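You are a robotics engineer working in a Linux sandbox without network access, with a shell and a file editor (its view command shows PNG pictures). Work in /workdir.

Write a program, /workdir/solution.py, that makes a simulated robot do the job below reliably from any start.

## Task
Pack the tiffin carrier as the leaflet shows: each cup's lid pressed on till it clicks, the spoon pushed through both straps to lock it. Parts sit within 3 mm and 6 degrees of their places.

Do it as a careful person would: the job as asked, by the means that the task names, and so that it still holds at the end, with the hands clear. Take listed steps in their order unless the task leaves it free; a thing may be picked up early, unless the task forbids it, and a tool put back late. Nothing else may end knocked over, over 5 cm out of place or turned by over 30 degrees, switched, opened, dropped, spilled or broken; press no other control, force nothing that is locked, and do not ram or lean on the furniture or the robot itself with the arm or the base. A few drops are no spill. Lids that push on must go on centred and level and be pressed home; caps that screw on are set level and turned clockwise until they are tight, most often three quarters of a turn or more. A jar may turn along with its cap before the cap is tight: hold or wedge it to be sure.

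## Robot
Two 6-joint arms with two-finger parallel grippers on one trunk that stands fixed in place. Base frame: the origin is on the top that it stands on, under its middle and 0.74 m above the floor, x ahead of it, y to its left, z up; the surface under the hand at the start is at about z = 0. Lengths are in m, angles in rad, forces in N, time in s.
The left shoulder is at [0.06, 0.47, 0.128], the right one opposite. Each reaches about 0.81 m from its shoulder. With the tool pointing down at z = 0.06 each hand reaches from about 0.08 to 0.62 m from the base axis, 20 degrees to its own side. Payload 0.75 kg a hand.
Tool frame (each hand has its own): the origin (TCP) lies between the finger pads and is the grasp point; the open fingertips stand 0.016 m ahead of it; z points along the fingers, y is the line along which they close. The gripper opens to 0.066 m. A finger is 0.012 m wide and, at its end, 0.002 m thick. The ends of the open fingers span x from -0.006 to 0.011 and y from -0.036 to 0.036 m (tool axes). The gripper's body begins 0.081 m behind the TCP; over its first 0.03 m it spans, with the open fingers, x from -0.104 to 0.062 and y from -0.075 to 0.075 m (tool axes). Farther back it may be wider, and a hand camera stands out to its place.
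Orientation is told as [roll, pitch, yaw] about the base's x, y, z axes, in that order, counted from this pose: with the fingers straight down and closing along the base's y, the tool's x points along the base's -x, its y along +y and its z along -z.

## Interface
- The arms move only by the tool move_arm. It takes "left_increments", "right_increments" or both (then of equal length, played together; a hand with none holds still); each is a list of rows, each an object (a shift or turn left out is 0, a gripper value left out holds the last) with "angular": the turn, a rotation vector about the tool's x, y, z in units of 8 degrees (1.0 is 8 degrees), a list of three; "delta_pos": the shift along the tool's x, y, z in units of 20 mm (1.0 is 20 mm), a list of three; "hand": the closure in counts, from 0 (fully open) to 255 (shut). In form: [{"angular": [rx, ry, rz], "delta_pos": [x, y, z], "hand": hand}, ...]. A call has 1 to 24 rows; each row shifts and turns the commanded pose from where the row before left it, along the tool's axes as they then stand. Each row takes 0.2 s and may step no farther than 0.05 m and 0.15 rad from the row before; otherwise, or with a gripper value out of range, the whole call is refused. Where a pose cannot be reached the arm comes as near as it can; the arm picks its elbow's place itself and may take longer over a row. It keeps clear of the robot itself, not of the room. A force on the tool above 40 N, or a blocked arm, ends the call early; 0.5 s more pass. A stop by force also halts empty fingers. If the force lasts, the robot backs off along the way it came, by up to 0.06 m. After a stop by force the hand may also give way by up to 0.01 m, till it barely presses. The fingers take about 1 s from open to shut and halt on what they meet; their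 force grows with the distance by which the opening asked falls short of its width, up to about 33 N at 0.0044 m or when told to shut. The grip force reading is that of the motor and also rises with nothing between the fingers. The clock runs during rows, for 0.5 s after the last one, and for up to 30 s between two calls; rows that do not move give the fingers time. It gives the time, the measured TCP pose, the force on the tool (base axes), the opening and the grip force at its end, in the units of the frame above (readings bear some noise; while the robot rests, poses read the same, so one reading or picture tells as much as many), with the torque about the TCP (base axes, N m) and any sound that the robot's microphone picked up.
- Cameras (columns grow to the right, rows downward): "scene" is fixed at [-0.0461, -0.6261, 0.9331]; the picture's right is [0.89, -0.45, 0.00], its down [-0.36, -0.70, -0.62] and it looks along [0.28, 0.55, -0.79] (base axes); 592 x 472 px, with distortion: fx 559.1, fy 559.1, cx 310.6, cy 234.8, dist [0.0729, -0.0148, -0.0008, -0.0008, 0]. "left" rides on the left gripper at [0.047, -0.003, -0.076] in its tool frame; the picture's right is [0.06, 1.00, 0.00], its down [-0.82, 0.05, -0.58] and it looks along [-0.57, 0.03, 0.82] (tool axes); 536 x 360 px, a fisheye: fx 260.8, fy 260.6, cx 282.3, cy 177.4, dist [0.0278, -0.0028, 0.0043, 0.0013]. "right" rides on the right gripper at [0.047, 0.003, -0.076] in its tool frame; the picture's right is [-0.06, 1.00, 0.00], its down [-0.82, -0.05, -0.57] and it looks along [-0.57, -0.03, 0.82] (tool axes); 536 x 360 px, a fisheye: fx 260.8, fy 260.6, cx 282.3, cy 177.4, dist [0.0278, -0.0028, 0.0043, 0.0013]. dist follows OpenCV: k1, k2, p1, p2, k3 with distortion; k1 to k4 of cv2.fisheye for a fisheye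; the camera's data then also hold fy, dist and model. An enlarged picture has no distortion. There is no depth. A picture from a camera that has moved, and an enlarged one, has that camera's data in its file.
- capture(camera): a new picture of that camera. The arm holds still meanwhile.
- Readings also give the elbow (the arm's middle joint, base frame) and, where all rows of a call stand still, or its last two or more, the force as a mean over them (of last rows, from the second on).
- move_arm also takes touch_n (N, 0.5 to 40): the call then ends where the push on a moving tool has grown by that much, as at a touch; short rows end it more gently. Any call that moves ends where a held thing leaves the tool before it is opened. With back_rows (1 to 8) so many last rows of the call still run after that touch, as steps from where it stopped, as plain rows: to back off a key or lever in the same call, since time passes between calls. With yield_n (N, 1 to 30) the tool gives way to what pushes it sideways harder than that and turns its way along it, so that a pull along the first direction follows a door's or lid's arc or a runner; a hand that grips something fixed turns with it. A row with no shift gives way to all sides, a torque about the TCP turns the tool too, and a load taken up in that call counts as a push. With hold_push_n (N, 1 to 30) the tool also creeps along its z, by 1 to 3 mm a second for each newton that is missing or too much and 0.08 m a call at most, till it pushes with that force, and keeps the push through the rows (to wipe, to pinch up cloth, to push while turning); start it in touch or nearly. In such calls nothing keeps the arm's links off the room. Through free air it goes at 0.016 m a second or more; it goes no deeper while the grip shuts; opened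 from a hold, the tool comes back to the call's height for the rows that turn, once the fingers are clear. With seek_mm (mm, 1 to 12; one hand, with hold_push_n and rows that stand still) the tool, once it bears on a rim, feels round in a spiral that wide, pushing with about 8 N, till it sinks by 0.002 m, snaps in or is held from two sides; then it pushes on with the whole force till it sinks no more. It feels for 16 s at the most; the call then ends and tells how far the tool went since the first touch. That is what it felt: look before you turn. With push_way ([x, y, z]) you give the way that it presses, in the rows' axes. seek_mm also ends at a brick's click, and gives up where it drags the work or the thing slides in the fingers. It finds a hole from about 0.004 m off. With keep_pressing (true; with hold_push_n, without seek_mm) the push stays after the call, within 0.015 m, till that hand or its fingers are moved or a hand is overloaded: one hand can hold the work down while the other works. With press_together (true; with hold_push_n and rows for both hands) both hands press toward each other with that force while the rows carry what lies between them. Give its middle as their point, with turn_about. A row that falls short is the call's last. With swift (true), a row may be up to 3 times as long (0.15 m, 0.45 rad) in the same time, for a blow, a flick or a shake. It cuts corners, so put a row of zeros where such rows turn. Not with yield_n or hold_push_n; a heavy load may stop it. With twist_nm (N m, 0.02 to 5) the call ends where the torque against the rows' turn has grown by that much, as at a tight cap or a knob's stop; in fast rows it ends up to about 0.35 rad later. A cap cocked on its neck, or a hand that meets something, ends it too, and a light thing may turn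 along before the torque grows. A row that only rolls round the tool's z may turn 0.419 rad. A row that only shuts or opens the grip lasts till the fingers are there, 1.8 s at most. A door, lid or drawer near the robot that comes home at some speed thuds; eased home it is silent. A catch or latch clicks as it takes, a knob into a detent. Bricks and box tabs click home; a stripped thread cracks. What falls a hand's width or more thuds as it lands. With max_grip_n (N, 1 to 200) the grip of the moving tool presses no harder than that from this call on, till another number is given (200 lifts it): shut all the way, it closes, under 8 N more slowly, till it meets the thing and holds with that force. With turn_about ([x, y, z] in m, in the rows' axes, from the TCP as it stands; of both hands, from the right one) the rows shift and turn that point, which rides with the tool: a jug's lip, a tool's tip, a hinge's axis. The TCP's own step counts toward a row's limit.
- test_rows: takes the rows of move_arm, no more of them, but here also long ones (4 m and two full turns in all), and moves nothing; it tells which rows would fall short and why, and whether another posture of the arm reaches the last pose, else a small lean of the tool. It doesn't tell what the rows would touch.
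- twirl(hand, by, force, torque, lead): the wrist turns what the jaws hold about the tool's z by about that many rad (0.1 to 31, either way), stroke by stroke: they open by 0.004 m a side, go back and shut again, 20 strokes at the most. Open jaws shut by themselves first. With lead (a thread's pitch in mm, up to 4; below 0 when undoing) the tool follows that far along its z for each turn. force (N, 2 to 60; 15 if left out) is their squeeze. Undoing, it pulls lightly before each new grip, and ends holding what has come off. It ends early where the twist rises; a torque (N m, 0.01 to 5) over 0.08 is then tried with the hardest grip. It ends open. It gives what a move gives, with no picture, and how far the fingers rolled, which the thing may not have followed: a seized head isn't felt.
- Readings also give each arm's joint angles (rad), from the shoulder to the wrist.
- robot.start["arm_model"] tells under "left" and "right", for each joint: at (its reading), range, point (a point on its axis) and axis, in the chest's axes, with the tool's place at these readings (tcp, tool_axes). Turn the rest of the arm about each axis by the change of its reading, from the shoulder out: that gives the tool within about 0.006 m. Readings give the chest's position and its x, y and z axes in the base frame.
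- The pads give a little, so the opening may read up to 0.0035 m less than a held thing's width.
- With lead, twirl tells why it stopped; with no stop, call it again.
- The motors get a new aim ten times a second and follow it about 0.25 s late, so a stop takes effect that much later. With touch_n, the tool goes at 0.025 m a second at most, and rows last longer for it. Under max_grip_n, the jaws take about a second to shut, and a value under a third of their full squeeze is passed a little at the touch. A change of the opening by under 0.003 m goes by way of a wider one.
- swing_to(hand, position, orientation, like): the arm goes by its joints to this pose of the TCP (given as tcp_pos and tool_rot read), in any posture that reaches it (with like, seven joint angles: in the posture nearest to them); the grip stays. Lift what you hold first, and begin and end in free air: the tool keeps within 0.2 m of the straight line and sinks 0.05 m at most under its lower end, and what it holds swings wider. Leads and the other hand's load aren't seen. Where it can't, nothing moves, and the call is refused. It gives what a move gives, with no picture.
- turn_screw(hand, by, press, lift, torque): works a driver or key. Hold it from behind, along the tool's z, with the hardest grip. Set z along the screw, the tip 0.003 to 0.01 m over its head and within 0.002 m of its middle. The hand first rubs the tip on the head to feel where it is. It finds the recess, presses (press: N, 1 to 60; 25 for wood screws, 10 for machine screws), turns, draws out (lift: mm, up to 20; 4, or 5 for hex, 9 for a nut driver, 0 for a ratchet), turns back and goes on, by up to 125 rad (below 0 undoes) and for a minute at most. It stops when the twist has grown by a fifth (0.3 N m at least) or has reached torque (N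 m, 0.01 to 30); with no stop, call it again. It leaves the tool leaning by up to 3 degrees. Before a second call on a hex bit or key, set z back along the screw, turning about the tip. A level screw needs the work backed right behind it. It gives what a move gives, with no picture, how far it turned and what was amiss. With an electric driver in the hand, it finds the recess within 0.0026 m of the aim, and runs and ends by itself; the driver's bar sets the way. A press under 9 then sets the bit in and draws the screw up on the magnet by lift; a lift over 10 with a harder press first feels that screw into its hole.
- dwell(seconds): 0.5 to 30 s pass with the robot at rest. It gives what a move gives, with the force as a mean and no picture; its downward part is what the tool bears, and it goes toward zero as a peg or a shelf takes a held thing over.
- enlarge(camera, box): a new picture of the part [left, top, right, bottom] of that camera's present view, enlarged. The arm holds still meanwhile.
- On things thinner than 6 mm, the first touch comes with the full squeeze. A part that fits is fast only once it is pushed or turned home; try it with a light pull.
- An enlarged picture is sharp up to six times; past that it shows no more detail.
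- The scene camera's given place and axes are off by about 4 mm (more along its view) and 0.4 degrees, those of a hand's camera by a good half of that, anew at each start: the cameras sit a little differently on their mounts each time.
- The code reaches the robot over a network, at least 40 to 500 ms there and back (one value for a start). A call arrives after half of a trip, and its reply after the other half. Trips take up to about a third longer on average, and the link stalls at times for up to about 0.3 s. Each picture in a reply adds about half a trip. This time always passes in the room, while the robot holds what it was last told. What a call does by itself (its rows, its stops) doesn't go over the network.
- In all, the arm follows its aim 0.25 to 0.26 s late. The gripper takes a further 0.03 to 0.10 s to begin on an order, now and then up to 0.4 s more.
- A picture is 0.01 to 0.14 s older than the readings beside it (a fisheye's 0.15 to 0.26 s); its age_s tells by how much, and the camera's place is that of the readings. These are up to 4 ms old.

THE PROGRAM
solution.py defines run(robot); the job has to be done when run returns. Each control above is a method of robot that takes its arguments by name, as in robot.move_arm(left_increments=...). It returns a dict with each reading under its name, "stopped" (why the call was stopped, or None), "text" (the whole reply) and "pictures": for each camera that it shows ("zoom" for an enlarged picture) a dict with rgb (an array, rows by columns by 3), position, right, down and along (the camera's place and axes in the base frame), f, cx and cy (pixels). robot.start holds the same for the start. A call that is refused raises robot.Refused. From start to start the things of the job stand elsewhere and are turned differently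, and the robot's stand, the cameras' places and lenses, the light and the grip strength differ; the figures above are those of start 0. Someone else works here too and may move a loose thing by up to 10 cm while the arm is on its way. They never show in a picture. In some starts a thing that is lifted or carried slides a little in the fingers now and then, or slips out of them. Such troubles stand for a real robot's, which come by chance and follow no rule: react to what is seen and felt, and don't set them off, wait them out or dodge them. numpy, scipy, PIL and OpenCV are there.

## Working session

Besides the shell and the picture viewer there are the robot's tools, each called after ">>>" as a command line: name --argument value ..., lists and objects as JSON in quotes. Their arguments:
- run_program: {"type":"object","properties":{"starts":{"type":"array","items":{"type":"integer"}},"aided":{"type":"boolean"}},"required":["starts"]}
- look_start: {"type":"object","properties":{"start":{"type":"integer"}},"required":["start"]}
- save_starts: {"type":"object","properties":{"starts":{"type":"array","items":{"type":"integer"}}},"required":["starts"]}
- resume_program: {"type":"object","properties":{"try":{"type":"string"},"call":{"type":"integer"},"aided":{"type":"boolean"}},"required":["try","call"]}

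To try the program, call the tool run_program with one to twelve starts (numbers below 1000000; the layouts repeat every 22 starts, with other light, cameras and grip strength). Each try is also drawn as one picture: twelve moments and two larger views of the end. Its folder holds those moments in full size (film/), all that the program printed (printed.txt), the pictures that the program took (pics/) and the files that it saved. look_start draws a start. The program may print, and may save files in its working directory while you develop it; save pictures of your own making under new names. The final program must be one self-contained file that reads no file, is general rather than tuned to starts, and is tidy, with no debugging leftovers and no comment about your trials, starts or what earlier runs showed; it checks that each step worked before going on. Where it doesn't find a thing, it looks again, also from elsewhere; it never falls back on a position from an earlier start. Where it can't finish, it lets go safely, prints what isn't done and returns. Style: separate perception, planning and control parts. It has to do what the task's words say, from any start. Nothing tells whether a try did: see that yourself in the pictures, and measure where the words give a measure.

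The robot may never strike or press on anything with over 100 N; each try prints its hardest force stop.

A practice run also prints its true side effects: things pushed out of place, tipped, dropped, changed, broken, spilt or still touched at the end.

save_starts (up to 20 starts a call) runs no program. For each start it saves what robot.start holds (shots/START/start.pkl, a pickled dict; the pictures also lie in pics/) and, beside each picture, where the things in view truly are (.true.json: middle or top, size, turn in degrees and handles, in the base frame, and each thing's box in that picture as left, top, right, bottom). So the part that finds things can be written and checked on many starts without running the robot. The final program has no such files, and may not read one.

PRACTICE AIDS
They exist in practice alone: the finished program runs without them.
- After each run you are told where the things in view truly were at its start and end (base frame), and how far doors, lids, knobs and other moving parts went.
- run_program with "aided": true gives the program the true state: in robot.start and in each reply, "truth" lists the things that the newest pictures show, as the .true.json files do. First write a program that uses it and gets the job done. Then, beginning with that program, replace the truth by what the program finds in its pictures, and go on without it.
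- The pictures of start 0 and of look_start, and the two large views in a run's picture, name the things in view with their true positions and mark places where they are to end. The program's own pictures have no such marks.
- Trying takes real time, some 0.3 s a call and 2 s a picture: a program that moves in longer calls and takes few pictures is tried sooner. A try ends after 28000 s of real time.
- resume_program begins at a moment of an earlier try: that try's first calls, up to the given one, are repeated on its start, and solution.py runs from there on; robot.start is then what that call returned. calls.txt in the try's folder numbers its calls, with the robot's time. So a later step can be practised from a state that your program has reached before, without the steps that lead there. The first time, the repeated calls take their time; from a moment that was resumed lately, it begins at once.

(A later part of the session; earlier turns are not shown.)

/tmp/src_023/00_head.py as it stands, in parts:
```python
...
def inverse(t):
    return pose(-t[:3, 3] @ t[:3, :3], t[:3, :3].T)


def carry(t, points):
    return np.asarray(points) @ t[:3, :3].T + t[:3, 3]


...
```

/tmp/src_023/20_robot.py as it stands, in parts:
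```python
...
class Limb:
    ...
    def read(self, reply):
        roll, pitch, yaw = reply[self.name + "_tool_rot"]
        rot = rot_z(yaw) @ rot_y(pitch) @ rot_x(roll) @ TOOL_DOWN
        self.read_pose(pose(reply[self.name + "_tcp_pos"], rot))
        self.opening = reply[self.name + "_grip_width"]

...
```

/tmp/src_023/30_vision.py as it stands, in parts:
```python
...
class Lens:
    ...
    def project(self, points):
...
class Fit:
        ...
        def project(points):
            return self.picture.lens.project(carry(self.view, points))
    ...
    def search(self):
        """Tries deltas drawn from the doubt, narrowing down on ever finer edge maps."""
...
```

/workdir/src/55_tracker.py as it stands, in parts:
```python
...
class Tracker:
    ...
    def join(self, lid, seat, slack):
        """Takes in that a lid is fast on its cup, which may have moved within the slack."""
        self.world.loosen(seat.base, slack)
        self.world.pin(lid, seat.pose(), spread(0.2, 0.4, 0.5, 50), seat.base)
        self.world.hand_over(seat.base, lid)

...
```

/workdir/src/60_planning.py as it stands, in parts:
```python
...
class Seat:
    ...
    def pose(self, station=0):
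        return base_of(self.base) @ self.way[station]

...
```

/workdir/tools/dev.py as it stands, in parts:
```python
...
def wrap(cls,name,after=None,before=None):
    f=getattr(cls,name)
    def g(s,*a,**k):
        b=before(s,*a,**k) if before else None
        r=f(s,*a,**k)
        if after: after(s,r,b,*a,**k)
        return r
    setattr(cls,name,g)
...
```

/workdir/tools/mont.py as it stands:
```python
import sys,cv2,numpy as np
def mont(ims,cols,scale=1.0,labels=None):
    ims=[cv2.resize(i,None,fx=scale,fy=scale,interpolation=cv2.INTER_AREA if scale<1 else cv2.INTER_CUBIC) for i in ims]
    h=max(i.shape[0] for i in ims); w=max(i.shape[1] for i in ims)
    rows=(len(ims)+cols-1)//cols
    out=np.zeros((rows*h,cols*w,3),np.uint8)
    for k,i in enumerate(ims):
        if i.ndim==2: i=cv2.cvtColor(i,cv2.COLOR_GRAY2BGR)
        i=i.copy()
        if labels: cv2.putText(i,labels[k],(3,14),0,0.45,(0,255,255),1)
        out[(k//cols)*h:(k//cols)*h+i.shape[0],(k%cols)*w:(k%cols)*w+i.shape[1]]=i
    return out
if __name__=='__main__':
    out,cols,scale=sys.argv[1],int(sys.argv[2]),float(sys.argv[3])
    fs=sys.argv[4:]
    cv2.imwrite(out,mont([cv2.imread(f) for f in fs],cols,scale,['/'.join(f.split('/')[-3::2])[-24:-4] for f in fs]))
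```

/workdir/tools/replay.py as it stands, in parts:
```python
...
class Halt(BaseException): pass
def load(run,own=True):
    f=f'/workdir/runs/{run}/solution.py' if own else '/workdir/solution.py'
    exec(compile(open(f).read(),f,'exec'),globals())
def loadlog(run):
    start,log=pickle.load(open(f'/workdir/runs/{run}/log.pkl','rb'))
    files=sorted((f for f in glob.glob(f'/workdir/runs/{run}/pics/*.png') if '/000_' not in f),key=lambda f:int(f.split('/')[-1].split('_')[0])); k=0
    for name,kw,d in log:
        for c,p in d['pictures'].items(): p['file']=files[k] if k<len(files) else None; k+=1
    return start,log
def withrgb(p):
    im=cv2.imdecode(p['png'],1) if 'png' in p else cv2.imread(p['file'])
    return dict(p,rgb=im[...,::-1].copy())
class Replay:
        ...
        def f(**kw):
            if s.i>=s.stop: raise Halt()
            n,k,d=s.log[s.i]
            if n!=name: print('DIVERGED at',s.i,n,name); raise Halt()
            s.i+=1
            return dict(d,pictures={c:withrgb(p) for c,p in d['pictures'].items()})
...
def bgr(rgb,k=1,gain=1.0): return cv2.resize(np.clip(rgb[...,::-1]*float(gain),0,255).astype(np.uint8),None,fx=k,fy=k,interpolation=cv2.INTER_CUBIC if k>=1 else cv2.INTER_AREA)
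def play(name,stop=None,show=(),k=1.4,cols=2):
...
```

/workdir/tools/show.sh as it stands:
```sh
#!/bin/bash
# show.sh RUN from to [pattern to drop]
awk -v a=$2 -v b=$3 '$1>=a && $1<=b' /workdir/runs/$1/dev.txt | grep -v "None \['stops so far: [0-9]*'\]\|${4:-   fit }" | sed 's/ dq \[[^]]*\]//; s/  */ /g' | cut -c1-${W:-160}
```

View /tmp/a.png

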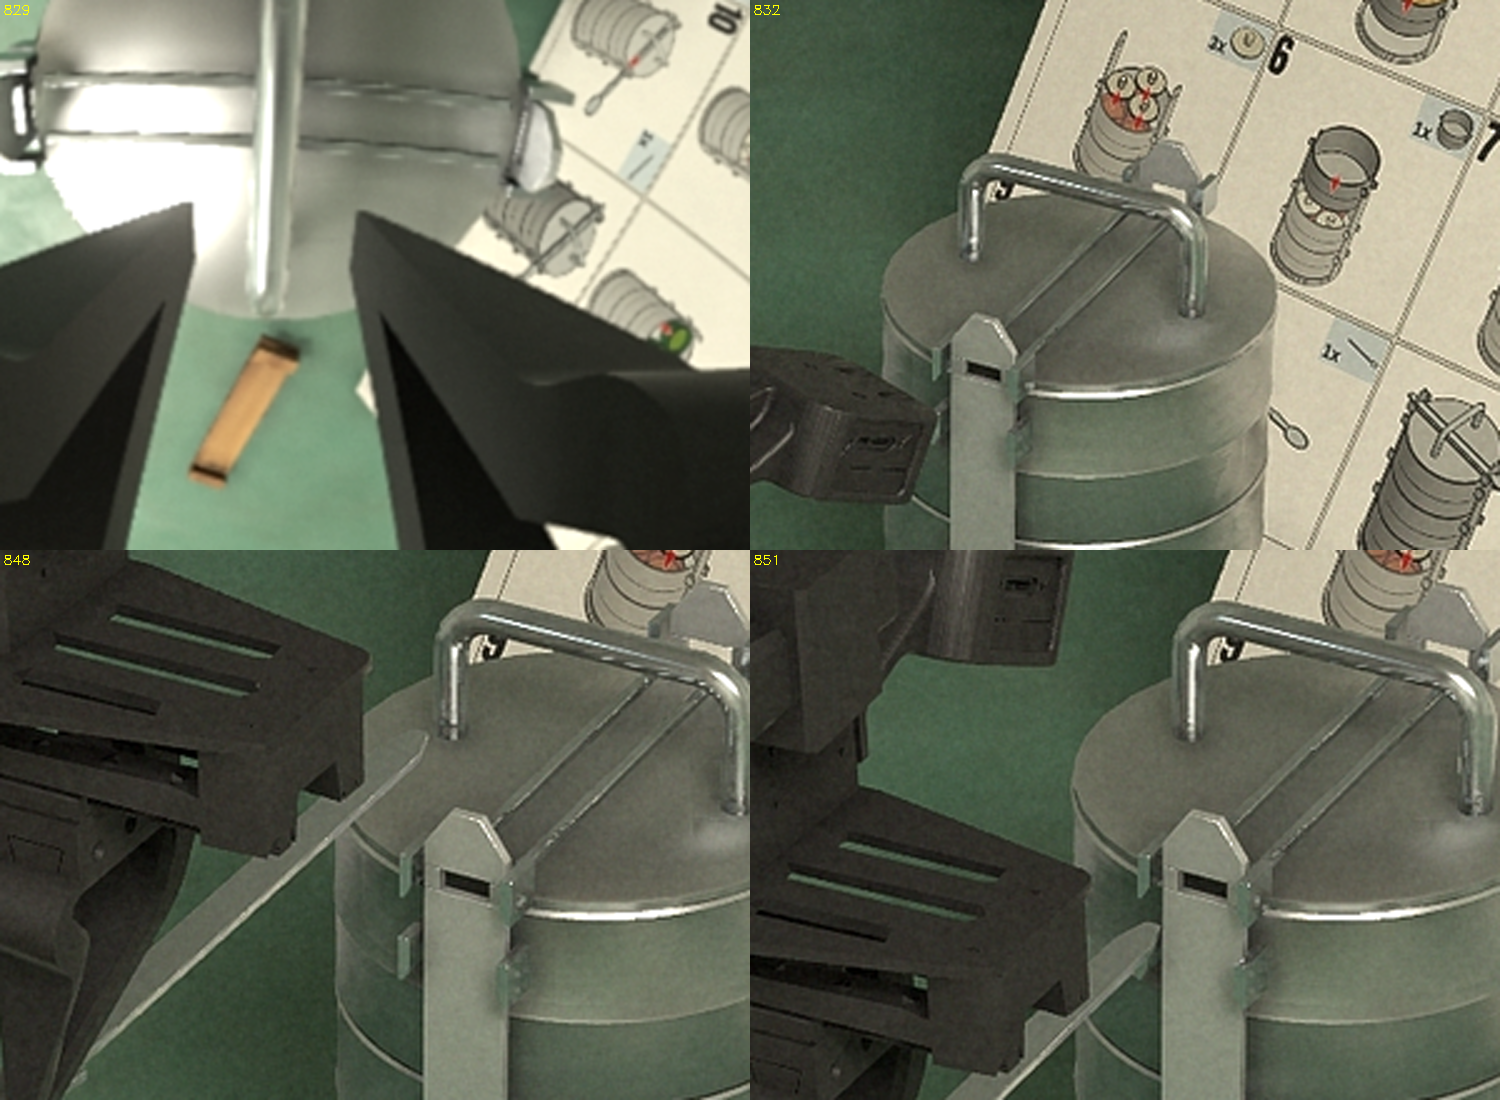

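```bash
cd /workdir; export OMP_NUM_THREADS=1 OPENBLAS_NUM_THREADS=1; cat > exp/r12.py <<'EOF'
exec(open('/workdir/tools/replay.py').read())
import io,contextlib
name=sys.argv[1]; load(name); ims=[]
def w(s,p,b,*things,**k):
    fr=[t for t in things if t.kind=='frame']
    if fr and len(things)==2 and not ims:
        cam=inverse(s.world.cameras['scene'].pose())@fr[0].pose()
        pts=carry(cam,[[.0675,0,.186],[-.0675,0,.186]])
        for pt in sorted(pts,key=norm):
            c=p.lens.project(pt); size=190; k=size/(.036*p.lens.focal[0]/pt[2])
            ims.append(bgr(cv2.warpAffine(p.rgb,np.c_[np.eye(2)*k,size/2-c*k],(size,size),flags=cv2.INTER_CUBIC),1,1.2))
        raise Halt()
wrap(Eyes,'scene_picture',w)
with contextlib.redirect_stdout(io.StringIO()): play(name,300)
cv2.imwrite(f'/tmp/slot_{name}.png',np.concatenate(ims,axis=1))
EOF
rm -f /tmp/slot_*; time (ls -d runs/024* runs/023* runs/021_start7[12] | xargs -n1 basename | xargs -P2 -n1 python3 exp/r12.py); python3 - <<'EOF'
import sys,glob,cv2
sys.path.insert(0,'/workdir/tools'); from mont import mont
F=sorted(glob.glob('/tmp/slot_*.png')); cv2.imwrite('/tmp/a.png',mont([cv2.imread(f) for f in F],4,1,[f[19:-4] for f in F]))
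EOF
```

```text
real	2m32.223s
user	4m48.598s
sys	0m2.613s
```

View /tmp/a.png

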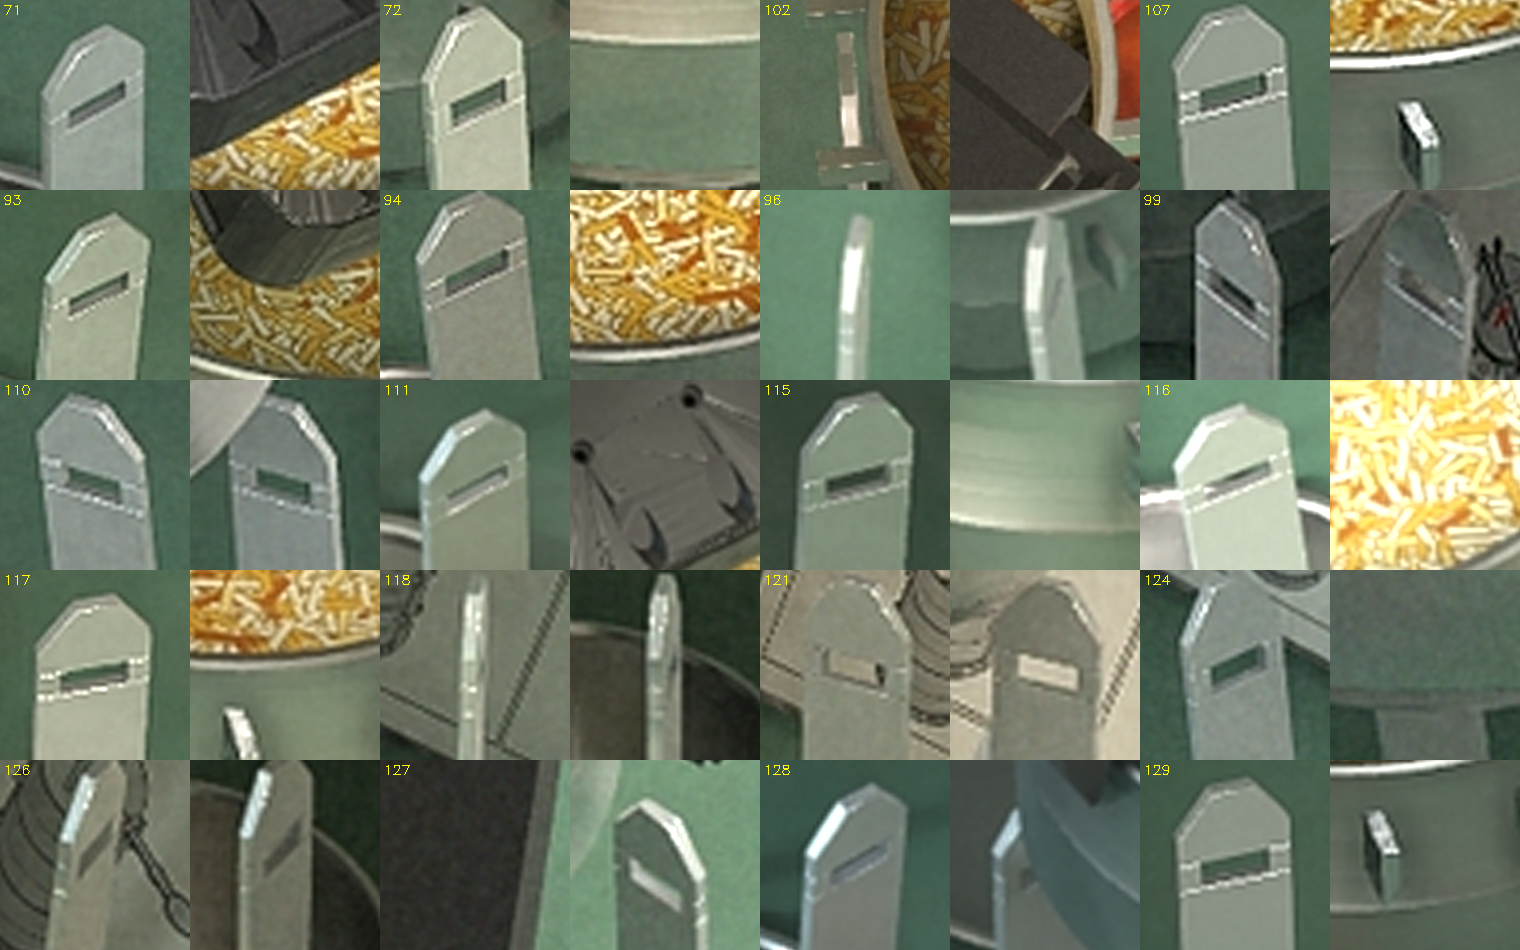

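```bash
cd /workdir; cat > /tmp/c.py <<'EOF'
exec(open('/workdir/tools/replay.py').read())
ims=[];lab=[]
for run in ('024_start121','024_start127','024_start110'):
    start,log=loadlog(run); L=[l for l in open(f'/workdir/runs/{run}/dev.txt')]
    n0=int([l for l in L if '== plan cover' in l][0].split()[0]); n1=int([l for l in L if 'AT cover' in l][-1].split()[0])
    caps=[n for n in range(n0+1,n1+1) if log[n-1][0]=='capture']; zs=[n for n in range(n0+1,n1+1) if log[n-1][0]=='enlarge']
    for n in (caps[0],zs[1] if zs[1]>caps[2] else zs[2],caps[-1]): ims.append(bgr(withrgb(list(log[n-1][2]['pictures'].values())[0])['rgb'][:360,:536],1,1.1)); lab.append(run[9:]+' %d'%n)
cv2.imwrite('/tmp/a.png',mont(ims,3,1,lab))
EOF
python3 /tmp/c.py; cat tools/acc.py; ls runs/024_start121 | head -20
```

```text
# per run: truth offsets of parts relative to their supports at the last moment they were listed
import pickle,sys,re,numpy as np
for run in sys.argv[1:]:
    start,log=pickle.load(open(f'/workdir/runs/{run}/log.pkl','rb'))
    last={}
    for i,(_,_,d) in enumerate(log):
        T=d.get('truth') or []; fr=[t for t in T if t['name']=='tiffin frame']
        if not fr: continue
        f=np.array(fr[0]['centre'])*1e3; a=np.radians(fr[0]['yaw'])
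        ins=[(t,np.array(t['centre'])*1e3) for t in T]; ins=[(t,c) for t,c in ins if np.hypot(*(c-f)[:2])<45]
        for lev,z in ((1,92),(2,148)):
            tier=[c for t,c in ins if 'tier' in t['name'] and abs(c[2]-z)<5]
            lids=[(t,c) for t,c in ins if 'lid' in t['name'] and abs(c[2]-z-12)<6]
            if tier and len(lids)==3:
                last[lev]=(i,sorted((round((np.degrees(np.arctan2(*(c-tier[0])[1::-1])-a))%360),round(np.hypot(*(c-tier[0])[:2]),1),round(c[2]-z),t['tilt']) for t,c in lids))
    print(run,str(last).replace('np.float64',''))
    L=open(f'/workdir/runs/{run}/dev.txt').read().split('\n'); out=[]; at=None
    for l in L+['== plan']:
        if '  AT' in l: at=l
        if '== plan' in l:
            if at and 'RELAY' not in plan:
                v=np.array(re.findall(r'\[([^]]*)\]',at)[0].split(),float); out.append('%s %.1f'%(at.split('AT ')[1][:3],np.hypot(*v[:2])))
            plan=l; at=None
    print('   ',' '.join(out))
calls.txt
dev.txt
film
film.png
log.pkl
pics
printed.txt
solution.py
```

View /tmp/a.png

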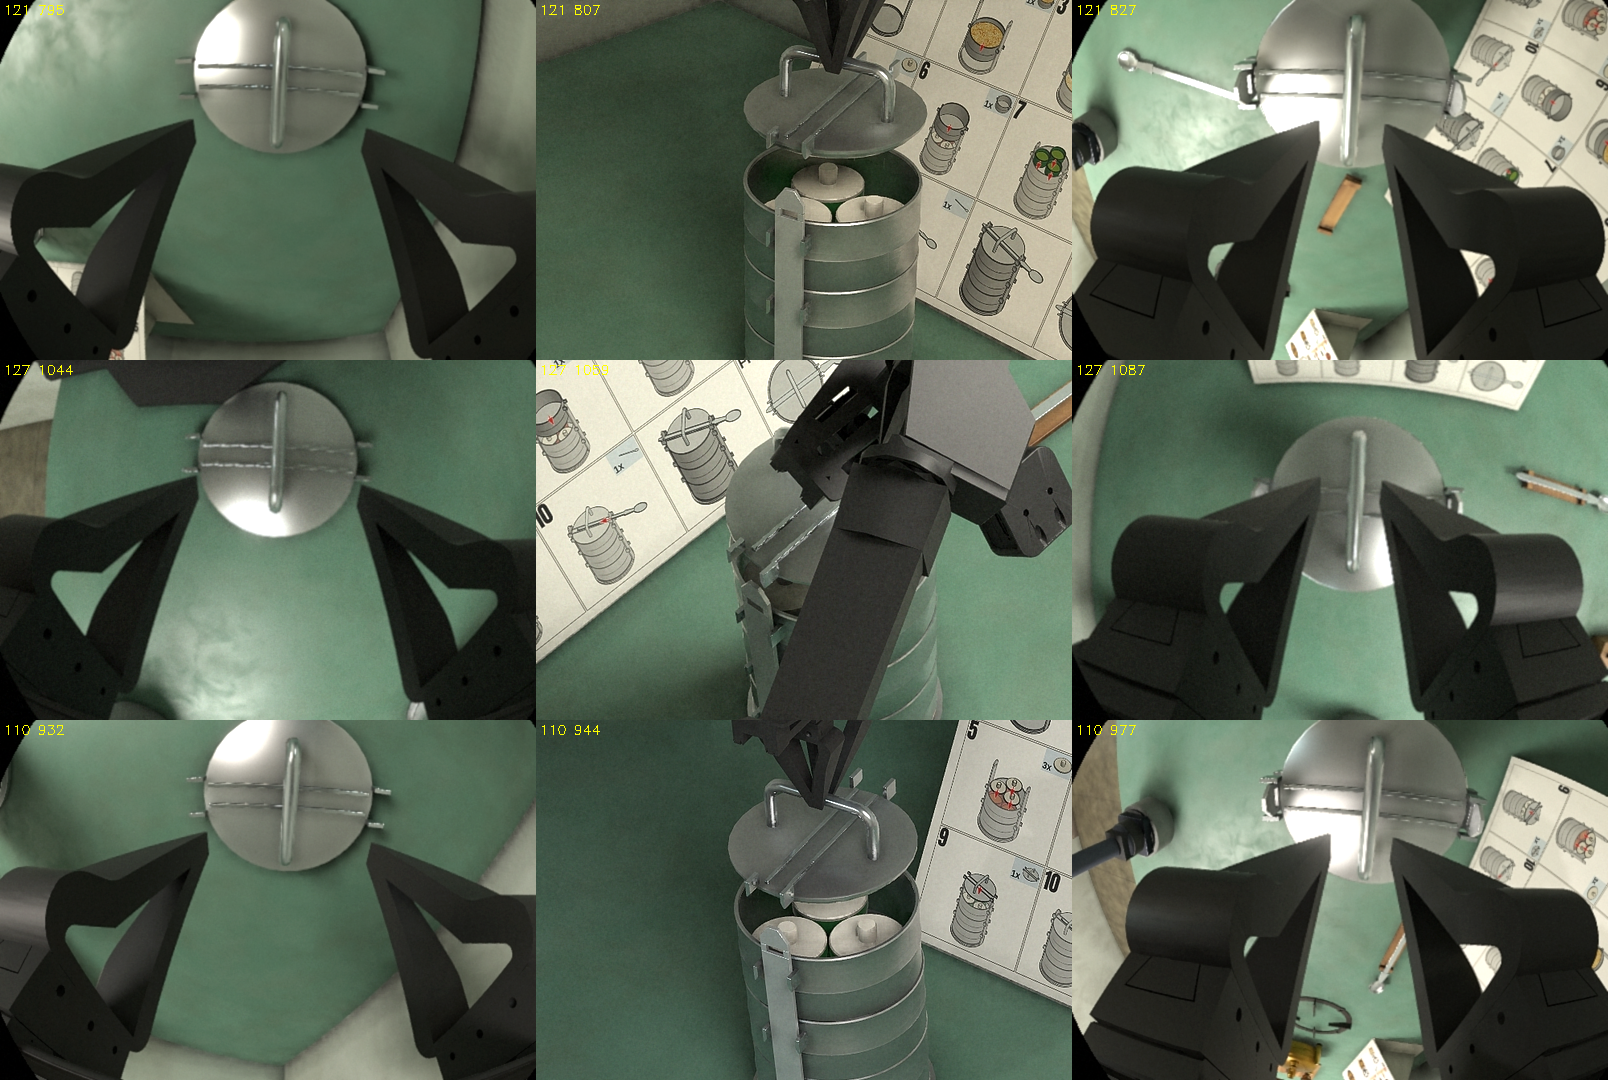

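```bash
cd /workdir; cat > exp/r13.py <<'EOF'
import pickle,sys,re,numpy as np
for run in sys.argv[1:]:
    start,log=pickle.load(open(f'/workdir/runs/{run}/log.pkl','rb')); print(run); k=0
    for l in open(f'/workdir/runs/{run}/dev.txt'):
        m=re.search(r'^ *(\d+).*AT spoon True \[ *(1[56]\d).*tip \[(.*)\]',l)
        if m and k<26:
            n=int(m[1]); T={t['name']:t for t in log[n-1][2]['truth']}; k+=1
            if 'locking spoon' not in T: continue
            s,f=T['locking spoon'],T['tiffin frame']
            a=np.radians(s['yaw']); tip=np.array(s['centre'][:2])-.1195*np.array([np.cos(a),np.sin(a)])-f['centre'][:2]
            b=np.radians(f['yaw']); loc=np.array([[np.cos(b),np.sin(b)],[-np.sin(b),np.cos(b)]])@tip*1e3
            print(' ',n,'est',' '.join(m[3].split()),'true',loc.round(1),'z',s['centre'][2],s['foot_top_z'],'tilt',s['tilt'],'cover',T['tiffin cover']['foot_top_z'])
EOF
python3 exp/r13.py 024_start121 024_start110 024_start124 024_start115 024_start127
```

```text
024_start121
  270 est 209.6 -288.3 289. true [ 209.8 -290.4] z 0.289 [0.283, 0.294] tilt 8 cover [0.0, 0.05]
  854 est -72.4 0.3 181.5 true [-72.6  -1.4] z 0.184 [0.18, 0.188] tilt 2 cover [0.173, 0.223]
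  859 est -68.2 -0.3 184.8 true [-70.   -0.2] z 0.185 [0.18, 0.19] tilt 2 cover [0.173, 0.223]
  862 est -71.8 0.1 187.2 true [-73.2  -0.1] z 0.187 [0.182, 0.191] tilt 2 cover [0.173, 0.223]
  866 est -68.5 0.7 185.1 true [-69.1  -0.5] z 0.186 [0.182, 0.19] tilt 2 cover [0.173, 0.223]
  869 est -72.6 0. 184.1 true [-73.2  -0.1] z 0.184 [0.178, 0.19] tilt 4 cover [0.173, 0.223]
  872 est -68.3 0.7 183.3 true [-68.7  -1.7] z 0.183 [0.177, 0.189] tilt 4 cover [0.173, 0.223]
  875 est -71.3 0.3 185.8 true [-71.9  -1.6] z 0.185 [0.179, 0.19] tilt 3 cover [0.173, 0.223]
  879 est -68.8 1.5 185.5 true [-68.7   0.4] z 0.185 [0.179, 0.19] tilt 4 cover [0.173, 0.223]
  882 est -70.8 0.3 187.9 true [-71.3  -0.8] z 0.187 [0.182, 0.192] tilt 3 cover [0.173, 0.223]
  885 est -68.9 0.9 186.4 true [-68.5  -0.6] z 0.187 [0.182, 0.192] tilt 3 cover [0.173, 0.223]
  888 est -71.3 0.2 183.5 true [-70.7  -0.8] z 0.182 [0.176, 0.188] tilt 3 cover [0.173, 0.223]
  891 est -67.7 1.8 182.2 true [-69.4  -0.3] z 0.183 [0.177, 0.188] tilt 3 cover [0.173, 0.223]
  894 est -72.4 1.1 184.3 true [-72.9   1. ] z 0.184 [0.178, 0.191] tilt 3 cover [0.173, 0.223]
  899 est -67.5 0.9 185.7 true [-68.8   0.5] z 0.186 [0.179, 0.192] tilt 3 cover [0.173, 0.223]
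  902 est -72.7 0.7 186.9 true [-73.6  -0.8] z 0.186 [0.18, 0.192] tilt 3 cover [0.173, 0.223]
  905 est -67.5 2.1 187. true [-67.9   1.3] z 0.186 [0.18, 0.192] tilt 3 cover [0.173, 0.223]
  921 est -69.7 2.6 185.2 true [-70.1   1.2] z 0.184 [0.179, 0.19] tilt 3 cover [0.173, 0.223]
  925 est -69. 1.3 184.3 true [-68.6  -0.5] z 0.184 [0.178, 0.19] tilt 3 cover [0.173, 0.223]
  928 est -72.4 0.4 186.1 true [-72.5  -0.1] z 0.186 [0.18, 0.191] tilt 3 cover [0.173, 0.223]
  931 est -68.9 1. 184.3 true [-68.1   0.3] z 0.186 [0.18, 0.192] tilt 3 cover [0.173, 0.223]
  934 est -71.6 0.7 182.9 true [-70.7  -0.8] z 0.184 [0.176, 0.191] tilt 3 cover [0.173, 0.223]
  937 est -68. 0.7 184.5 true [-69.   -1.4] z 0.184 [0.177, 0.191] tilt 3 cover [0.173, 0.223]
  940 est -71.8 -1.2 186.9 true [-72.3  -2.3] z 0.186 [0.179, 0.193] tilt 3 cover [0.173, 0.223]
  945 est -69. 1.7 184.1 true [-68.4   0.5] z 0.185 [0.178, 0.191] tilt 3 cover [0.173, 0.223]
  948 est -72.8 -0.1 186.9 true [-72.8  -2. ] z 0.188 [0.181, 0.194] tilt 2 cover [0.173, 0.223]
024_start110
  1048 est -72.5 0.1 183. true [72.1  0.4] z 0.181 [0.176, 0.185] tilt 5 cover [0.173, 0.223]
  1052 est -62.8 0.2 184. true [61.9  0.4] z 0.182 [0.178, 0.187] tilt 5 cover [0.173, 0.223]
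024_start124
  863 est 72. -0.1 184.8 true [-71.6   1.6] z 0.183 [0.179, 0.188] tilt 1 cover [0.173, 0.223]
  867 est 62.4 -0.6 184.2 true [-62.6  -0.3] z 0.184 [0.179, 0.189] tilt 1 cover [0.173, 0.223]
  873 est 61.4 0.3 187.9 true [-61.8   0.6] z 0.185 [0.181, 0.19] tilt 1 cover [0.173, 0.223]
  876 est 72. -1.9 187. true [-71.6   2.7] z 0.186 [0.18, 0.191] tilt 1 cover [0.173, 0.223]
  880 est 62.3 -0.9 184.9 true [-62.6   1.8] z 0.184 [0.178, 0.189] tilt 1 cover [0.173, 0.223]
024_start115
  1119 est 72.2 1.3 184.9 true [-71.8  -1.1] z 0.183 [0.179, 0.187] tilt 0 cover [0.173, 0.223]
  1123 est 62.8 -0.6 183.8 true [-62.9   0.4] z 0.182 [0.179, 0.186] tilt 1 cover [0.173, 0.223]
  1192 est 71. -0.4 186.7 true [-71.5  -0.1] z 0.185 [0.18, 0.189] tilt 2 cover [0.173, 0.223]
  1197 est 68.1 -0.3 185.8 true [-68.5  -0.3] z 0.185 [0.181, 0.189] tilt 2 cover [0.173, 0.223]
  1200 est 71. 0.6 187. true [-71.5  -0.3] z 0.185 [0.182, 0.189] tilt 2 cover [0.173, 0.223]
  1204 est 67.2 -0.4 185.2 true [-68.5  -2.4] z 0.186 [0.182, 0.189] tilt 2 cover [0.173, 0.223]
  1207 est 71.2 1. 185.3 true [-72.5  -2.4] z 0.183 [0.179, 0.188] tilt 2 cover [0.173, 0.223]
  1212 est 60.9 0.7 184.7 true [-62.5  -2.3] z 0.183 [0.179, 0.186] tilt 2 cover [0.173, 0.223]
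024_start127
  1154 est -72.3 -0.3 184.8 true [-71.9  -1.8] z 0.183 [0.179, 0.188] tilt 3 cover [0.173, 0.223]
  1157 est -62.4 -0.2 183.9 true [-62.   -0.9] z 0.182 [0.178, 0.187] tilt 2 cover [0.173, 0.223]
```

```bash
cd /workdir; W=150 tools/show.sh 024_start111 150 200 'see cover\|see empty\|see lid\|see chut\|see rice\|fit \|see leaflet\|see spoon' | sed 's/ True n [0-9 ]*q/ q/' | head -56
```

```text
150 242 see pickle cup q r92/r93 sur 2 [-0.5 -0.1 -0. ] [-0. -0. 0.1] err [17.1 8.5 -0.1] tilt 0.0/0
150 242 see pickle cup q r96/r95 sur 2 [0.2 0.2 0. ] [ 0. -0. 0.1] err [17.2 8.8 0. ] tilt 0.0/0
151 246 mv r [287 -84 61] miss [-0.7 0.9 -0.3] F [1.4, 1.9, -1.8]
152 246 see pickle cup q r89/r90 sur 1 [-0.1 0. -0. ] [ 0. -0. 0.] err [17. 8.5 -0.1] tilt 0.0/0
153 248 mv r [288 -85 37] miss [-0.3 0.2 -0.1] F [2.7, 3.9, 0.2]
154 250 mv r [288 -85 34] miss [-0. -0.1 -0.4] F [-2.3, -2.1, -2.2]
155 252 grip 0.0 -> 52.9 30.2
156 255 mv r [287 -85 112] miss [-0.2 0.2 -1.8] F [4.1, 5.6, 0.0]
157 255 see pickle cup q r84/r84 sur 0 [-0. -0.7 -0.5] [ 0.2 -0. 0.1] err [16.3 8.8 -0.3] tilt 0.1/0
158 258 mv r [285 -85 151] miss [-0. 0.1 -1.2] F [1.6, 1.8, -0.6]
160 263 mv r [287 42 279] miss [-0.1 -0.3 -0.1] F [-1.9, -4.8, -5.4]
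162 263 see pickle cup q r93/r93 sur 0 [ 0. -0.1 0.1] [-0. -0. -0.1] err [12.9 5.4 2.9] tilt 4.9/4
162 263 see frame q r100/r100/s85/s84 sur 1 1 [-0.1 0.2 -0. ] [-0. 0. 0.] err [15.9 8.3 -0.2] yaw 0.4 tilt 0.1/0
162 263 AT pickle cup True [-10.2 6.8 180.8] [-1.8 -4.2 0.1] 
163 269 mv r [290 52 170] miss [-0.5 -0.4 0.2] F [0.1, 2.8, 0.1]
165 269 see pickle cup q r88/r88 sur 0 [-0. -0. -0.] [0. 0. 0.1] err [13.5 8.2 1.6] tilt 0.5/1
165 269 see frame q r72/r82/s82/s81 sur 12 1 [-0.2 -0.1 0. ] [ 0. -0. 0.3] err [15.5 8.3 -0.2] yaw 0.7 tilt 0.1/0
165 269 AT pickle cup True [ 1. 1. 65.2] [0.2 0.7 0. ] 
166 272 mv r [291 53 141] miss [0.5 0.4 2.1] F [0.6, 0.2, -2.2]
168 272 see pickle cup q r88/r89 sur 0 [ 0. 0. -0.] [ 0. -0. 0.2] err [15.5 8.5 0.8] tilt 0.5/0
168 272 see frame q r81/r81 sur 1 [0. 0. 0.] [ 0. -0. -0.] err [15.5 8.3 -0.2] yaw 0.7 tilt 0.1/0
168 272 AT pickle cup True [ 0.8 0.9 39.1] [-0.1 -0.2 0. ] 
169 276 mv r [294 53 132] miss [ 4.1 1.1 10. ] F [7.2, 13.9, 8.4]
171 276 see pickle cup q r90/r89 sur 0 [ 0. -0. 0.] [-0. -0. -0.] err [15.5 8. 1. ] tilt 1.5/1
171 276 see frame q r75/r85/s84/s84 sur 8 0 [-0.2 -0.2 0. ] [ 0. -0. -0.3] err [15.3 8.1 -0.1] yaw 0.4 tilt 0.1/0
171 276 AT pickle cup True [ 2.1 -3.6 30.4] [-0.5 -1.1 0. ] 
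172 279 mv r [292 50 137] miss [ 1.8 -1.6 -2.4] F [-4.2, -12.9, -7.5]
174 279 see pickle cup q r90/r90 sur 0 [-0. 0. -0.] [0. 0. 0.1] err [15.6 8.9 0.3] tilt 0.2/0
174 279 see frame q r74/r82/s82/s80 sur 4 0 [-0.2 -0.1 0. ] [ 0. -0. 0.1] err [15. 7.9 -0.1] yaw -0.6 tilt 0.1/0
174 279 AT pickle cup True [-1.5 -1. 34.8] [0.1 0.4 0. ] 
175 282 mv r [296 52 130] miss [5.9 0.5 7.7] F [7.6, 8.0, 5.0]
177 282 see pickle cup q r92/r92 sur 0 [-0. -0. 0.] [-0. -0. -0.1] err [15.7 9.4 0.7] tilt 1.4/1
177 282 see frame q r82/r87/s82/s82 sur 2 0 [-0.1 -0. 0. ] [ 0. -0. -0.] err [15.8 8.9 -0.1] yaw -0.6 tilt 0.1/0
177 282 AT pickle cup True [ 1.5 -5.4 27.9] [-0.7 -0.9 0. ] 
178 286 mv r [291 51 136] miss [ 1.1 -0.7 -3.4] F [9.7, 18.2, 5.1]
180 286 see pickle cup q r87/r88 sur 0 [-0. 0. -0.] [0. 0. 0.1] err [15.2 8.7 -0.1] tilt 0.2/0
180 286 see frame q r33/r83 sur 36 [-2.3 -0.3 -0. ] [-0. -0. 0.8] err [14.4 8.5 -0.1] yaw -0.8 tilt 0.1/0
180 286 AT pickle cup True [ 0. -2. 33.3] [0.1 0.4 0. ] 
181 288 mv r [289 50 136] miss [ 2. -0.9 -3.3] F [4.6, 8.0, -1.3]
182 290 mv r [288 51 139] miss [ 1.1 -0.2 -0.9] F [1.9, 0.1, -1.3]
183 292 mv r [292 52 132] miss [4.3 1.2 9.2] F [8.7, 12.7, 10.0]
185 292 see pickle cup q r87/r88 sur 0 [ 0. -0. 0.] [-0. -0. 0.1] err [15.5 8.9 0.3] tilt 1.5/1
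185 292 see frame q r73/r88/s80/s81 sur 13 2 [-0.6 -0.1 0. ] [ 0. -0. 0.6] err [15.8 8.4 -0.1] yaw -0.2 tilt 0.1/0
185 292 AT pickle cup True [ 2.3 -4.2 29.5] [-0.6 -1. 0. ] 
186 295 mv r [286 51 137] miss [-0.9 0.1 -3.3] F [-2.1, -6.2, -5.7]
188 295 see pickle cup q r89/r88 sur 0 [ 0. 0. -0.] [ 0. -0. 0.1] err [16.1 9.2 0.3] tilt 0.2/0
188 295 see frame q r30/r82 sur 130 [-3.9 -0. 0. ] [ 0. -0. 2.2] err [14.7 8.3 -0. ] yaw -0.1 tilt 0.1/0
188 295 AT pickle cup True [ 1.3 -1.5 33.6] [0.3 0.4 0. ] 
189 298 mv r [283 49 137] miss [ 0.6 -0.5 -2.9] F [2.5, 4.0, -2.3]
190 300 mv r [286 50 133] miss [3.2 0.3 9.7] F [9.1, 13.7, 9.6]
192 300 see pickle cup q r90/r90 sur 0 [ 0. -0. 0.] [-0. -0. 0.1] err [15.5 8.7 0.5] tilt 1.4/1
192 300 see frame q r56/r83/s77/s82 sur 34 8 [-1.8 -0.2 0. ] [ 0. -0. 1.5] err [14.9 8. -0. ] yaw -0.6 tilt 0.1/0
192 300 AT pickle cup True [ 2.2 -4. 29.8] [-0.4 -1. 0. ] 
193 303 mv r [280 48 137] miss [-0.3 0.2 -3.2] F [2.2, 2.0, -3.1]
195 303 see pickle cup q r86/r86 sur 0 [-0. 0. -0.] [-0. 0. 0.1] err [15.8 8.6 0.8] tilt 0.3/0
195 303 see frame q r31/r79/s42/s81 sur 84 28 [-3.2 -0.6 0.1] [ 0. -0. 1.4] err [14.6 8.3 0.1] yaw -0.2 tilt 0.2/0
```

```bash
cd /workdir; ls; ls src tools exp runs; wc src/*
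```

```text
__pycache__
exp
pics
runs
shots
solution.py
src
start0
tools
v
exp:
an1.py
an2.py
an3.py
an4.py
an5.py
base.py
cam.py
e1.py
e2.py
errm.py
errm2.py
f1.py
f2.py
f3.py
f4.py
f5.py
f6.py
f7.py
f8.py
f9.py
fing.py
full.py
geo.pkl
geo.py
geo1.py
geo2.py
geo3.py
kin.py
obs.pkl
p1.py
p2.py
p3.py
p4.py
p5.py
p6.py
p7.py
p8.py
pnp.pkl
pnp.py
q1.py
q2.py
q3.py
q4.py
q5.py
q6.py
q7.py
r1.py
r10.py
r11.py
r12.py
r13.py
r2.py
r3.py
r4.py
r5.py
r6.py
r7.py
r8.py
r9.py
rice.py
s1.py
s2.py
short.py
sv.py
w1.py
w2.py
y1.py

runs:
003_start0
004_start0
005_start0
005_start11
005_start15
005_start3
006_start16
006_start17
006_start33
007_start17
008_start0
008_start10
009_start10
009_start5
010_start10
010_start13
010_start5
010_start7
011_start0
011_start1
011_start10
011_start11
011_start2
011_start26
011_start3
011_start5
011_start6
011_start7
011_start8
011_start9
012_start12
012_start13
012_start14
012_start15
012_start16
012_start17
012_start18
012_start19
012_start20
012_start21
013_start0
013_start12
013_start17
013_start3
014_start17
015_start17
015_start3
016_start44
016_start45
016_start51
016_start57
016_start61
016_start62
016_start63
016_start64
017_start47
017_start56
017_start65
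017_start66
018_start70
018_start75
018_start79
018_start80
018_start83
018_start85
019_start80
019_start85
020_start80
020_start85
021_start67
021_start68
021_start71
021_start72
021_start73
021_start80
021_start82
021_start84
022_start11
022_start8
023_start102
023_start107
023_start93
023_start94
023_start96
023_start99
024_start110
024_start111
024_start115
024_start116
024_start117
024_start118
024_start121
024_start124
024_start126
024_start127
024_start128
024_start129

src:
00_head.py
10_shapes.py
20_robot.py
30_vision.py
40_world.py
50_finder.py
55_tracker.py
60_planning.py
70_control.py
80_job.py

tools:
acc.py
build.sh
cmd.py
dev.py
fake.py
fsum.sh
lib.py
mont.py
moved.py
pics.py
replay.py
show.sh
snap.py
sub.py
survey_check.py
surveys.py
top.py
worlds.py
   144    558   4102 src/00_head.py
   203   1266   9622 src/10_shapes.py
   160    869   7123 src/20_robot.py
   269   1627  13908 src/30_vision.py
   283   1407  13334 src/40_world.py
   154   1138   9094 src/50_finder.py
   141    823   7131 src/55_tracker.py
   439   2892  22483 src/60_planning.py
   132    734   6844 src/70_control.py
   328   1426  15397 src/80_job.py
  2253  12740 109038 total
```

```bash
cd /workdir; cat src/70*.py
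```

```text
# ======================================================================================
# Control
# ======================================================================================

FAST, STEADY, SLOW = 0.17, 0.06, 0.03


class Arm:
    """Drives a limb. A joint rests off its command by its droop and trails it by its friction."""

    FRICTION = np.array([[3, 9, 8, 2.5, 4.5, 2.5], [0, 1.8, 0, 0, 0, 0]]) * 1e-3
    DROOP = np.array([[0, 3.5, 0, 0, 1.5, 0], [0, 3, 1.7, 8, 4, 0]]) * 1e-3
    COMPLIANCE = np.array([7, 4.2, 2, 25, 12, 60]) * 1e-3

    def __init__(self, robot, world, limb):
        self.robot, self.world, self.limb = robot, world, limb
        self.aim = limb.reckoned(limb.joints)
        self.trims = {way: np.zeros(6) for way in (-1, 1)}
        self.reply, self.clicked = robot.start, False

    def call(self, control, **arguments):
        try:
            self.reply = control(**arguments)
        except self.robot.Refused as refusal:
            raise Setback(f"a move was refused: {refusal}") from refusal
        self.clicked |= any(sound in str(self.reply.get("heard")) for sound in ("snap", "click"))
        for limb in self.world.limbs.values():
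            before = limb.joints
            limb.read(self.reply)
            self.world.unsettle(limb, 0.002 * np.sqrt(abs(limb.joints - before)))
        if self.reply["stopped"]:
            self.aim = self.limb.reckoned(self.limb.joints)
            trouble = Setback if "left the tool" in self.reply["stopped"] else Blocked
            raise trouble(f"the arm {self.reply['stopped']}")

    def play(self, rows, opening, **options):
        if opening is not None:
            rows[0]["hand"] = int(round(255 * (1 - opening / FULL_OPENING)))
        for chunk in np.array_split(rows, -(-len(rows) // 24)):
            self.call(self.robot.move_arm, **{self.limb.name + "_increments": list(chunk)}, **options)

    def command(self, joints, ways, push=0 * UP):
        """The joint command that holds these readings, each joint moving one way or resting."""
        held = self.world.held_by(self.limb)
        forces = [(2, PAD, -push)] + ([(2, held.local[:3, 3], -UP * WEIGHTS[held.kind])] if held else [])
        load = gravity_torques(joints)
        trim = (self.trims[1] * (1 + ways) + self.trims[-1] * (1 - ways)) / 2
        return (joints + trim + ways * (self.FRICTION[0] + self.FRICTION[1] * abs(load))
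                - self.DROOP[0] - self.DROOP[1] * load - self.COMPLIANCE * joint_torques(joints, forces))

    def send(self, commands, opening=None):
        """Plays joint commands as rows; the robot keeps its last aim between calls."""
        rows = []
        for goal in map(self.limb.reckoned, commands):
            start, delta = self.aim, difference(goal, self.aim)
            count = int(max(norm(delta[:3]) / 0.048, norm(delta[3:]) / 0.145)) + 1
            for k in range(count):
                aim = nudged(start, delta * (k + 1) / count)
                step = inverse(self.aim) @ aim
                rows.append({"delta_pos": (step[:3, 3] / 0.02).tolist(),
                             "angular": (vector_of(step[:3, :3]) / (8 * DEG)).tolist()})
                self.aim = aim
        self.play(rows, opening)

    def regain_aim(self):
        """Sets the robot's aim anew, as it shifts it by itself near its body; a straight elbow is bent up."""
        name, joints = self.limb.name, self.limb.joints
        posture = list(self.reply[name + "_joint angles"])
        if posture[3] < 0.33:
            joints = joints + (1.1 - joints[2]) * np.array([0, -0.75, 1, 0, -0.25, 0])
            posture[1::2] = joints[[1, 2, 4]].tolist()
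        aim = self.limb.reckoned(self.command(joints, 0))
        angles = Rotation.from_matrix(aim[:3, :3] @ TOOL_DOWN).as_euler("xyz")
        with suppress(Setback):
            self.call(self.robot.swing_to, hand=name, position=aim[:3, 3].tolist(),
                      orientation=angles.tolist(), like=posture)
            self.aim = aim

    def paced(self, path, speed):
        """One joint vector for each row of a path, starting and ending softly."""
        tools = [self.limb.reckoned(joints) for joints in path]
        deltas = np.array([difference(b, a) for a, b in zip(tools, tools[1:])])
        effort = np.cumsum(np.r_[0, np.maximum(norm(deltas[:, :3]), 0.3 * norm(deltas[:, 3:])) + 1e-9])
        count = int(effort[-1] / (0.2 * speed) + min(2, effort[-1] / 0.01)) + 1
        rates = np.minimum(2.5, np.minimum(np.arange(count), np.arange(count)[::-1]) + 1)
        marks = np.cumsum(rates) / rates.sum() * effort[-1]
        return list(np.array([np.interp(marks, effort, column) for column in np.transpose(path)]).T)

    def follow(self, legs, speed, free=True, opening=None):
        """Follows joint paths, leading each joint by its friction; in free air it learns the lead."""
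        commands, last = [], self.limb.joints
        for path in legs:
            rows = self.paced([last] + path, speed)
            moves = np.ptp([last] + rows, axis=0) > 0.0012
            for joints in rows:
                ways, last = np.sign(joints - last) * moves, joints
                commands.append(self.command(joints, ways))
        self.send(commands + commands[-1:] + [self.command(last, 0)], opening)
        if free and abs(last - self.limb.joints).max() > 0.025:
            self.regain_aim()
        elif free:
            for way, trim in self.trims.items():
                trim += 0.3 * (ways == way) * np.clip(last - self.limb.joints, -0.008, 0.008)
                trim.clip(-0.015, 0.015, out=trim)

    def slide(self, goal, speed=STEADY, free=True, opening=None):
        path = straight(self.limb, self.limb.pose(), goal)
        if abs(np.diff([self.limb.joints] + path, axis=0)).max() > 0.6:
            raise Setback("the arm cannot go straight there")
        self.follow([path], speed, free, opening)

    def settle(self, goal, points, tolerance, direction=UP, free=True):
        """Tries until these points of the tool are within the tolerance (mm, across and along)."""
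        for _ in range(5):
            if (deviation(self.limb.pose(), goal, points, direction) < np.multiply(tolerance, MM)).all():
                break
            self.slide(goal, SLOW, free)

    def press(self, goal, push):
        """Aims at the goal while the fingertips push with this force."""
        joints = self.limb.solve(goal)
        ways = np.clip((self.limb.solve(pose(unit(push) * MM) @ goal) - joints) / 0.001, -1, 1)
        start = joints_for(inverse(self.limb.shoulder) @ self.aim)
        self.send(np.linspace(start, self.command(joints, ways, push), 4)[1:])

    def relax(self):
        self.send([self.command(self.limb.joints, 0)])

    def grip(self, opening, force=FULL_SQUEEZE):
        self.play([{}], opening, max_grip_n=force)
```

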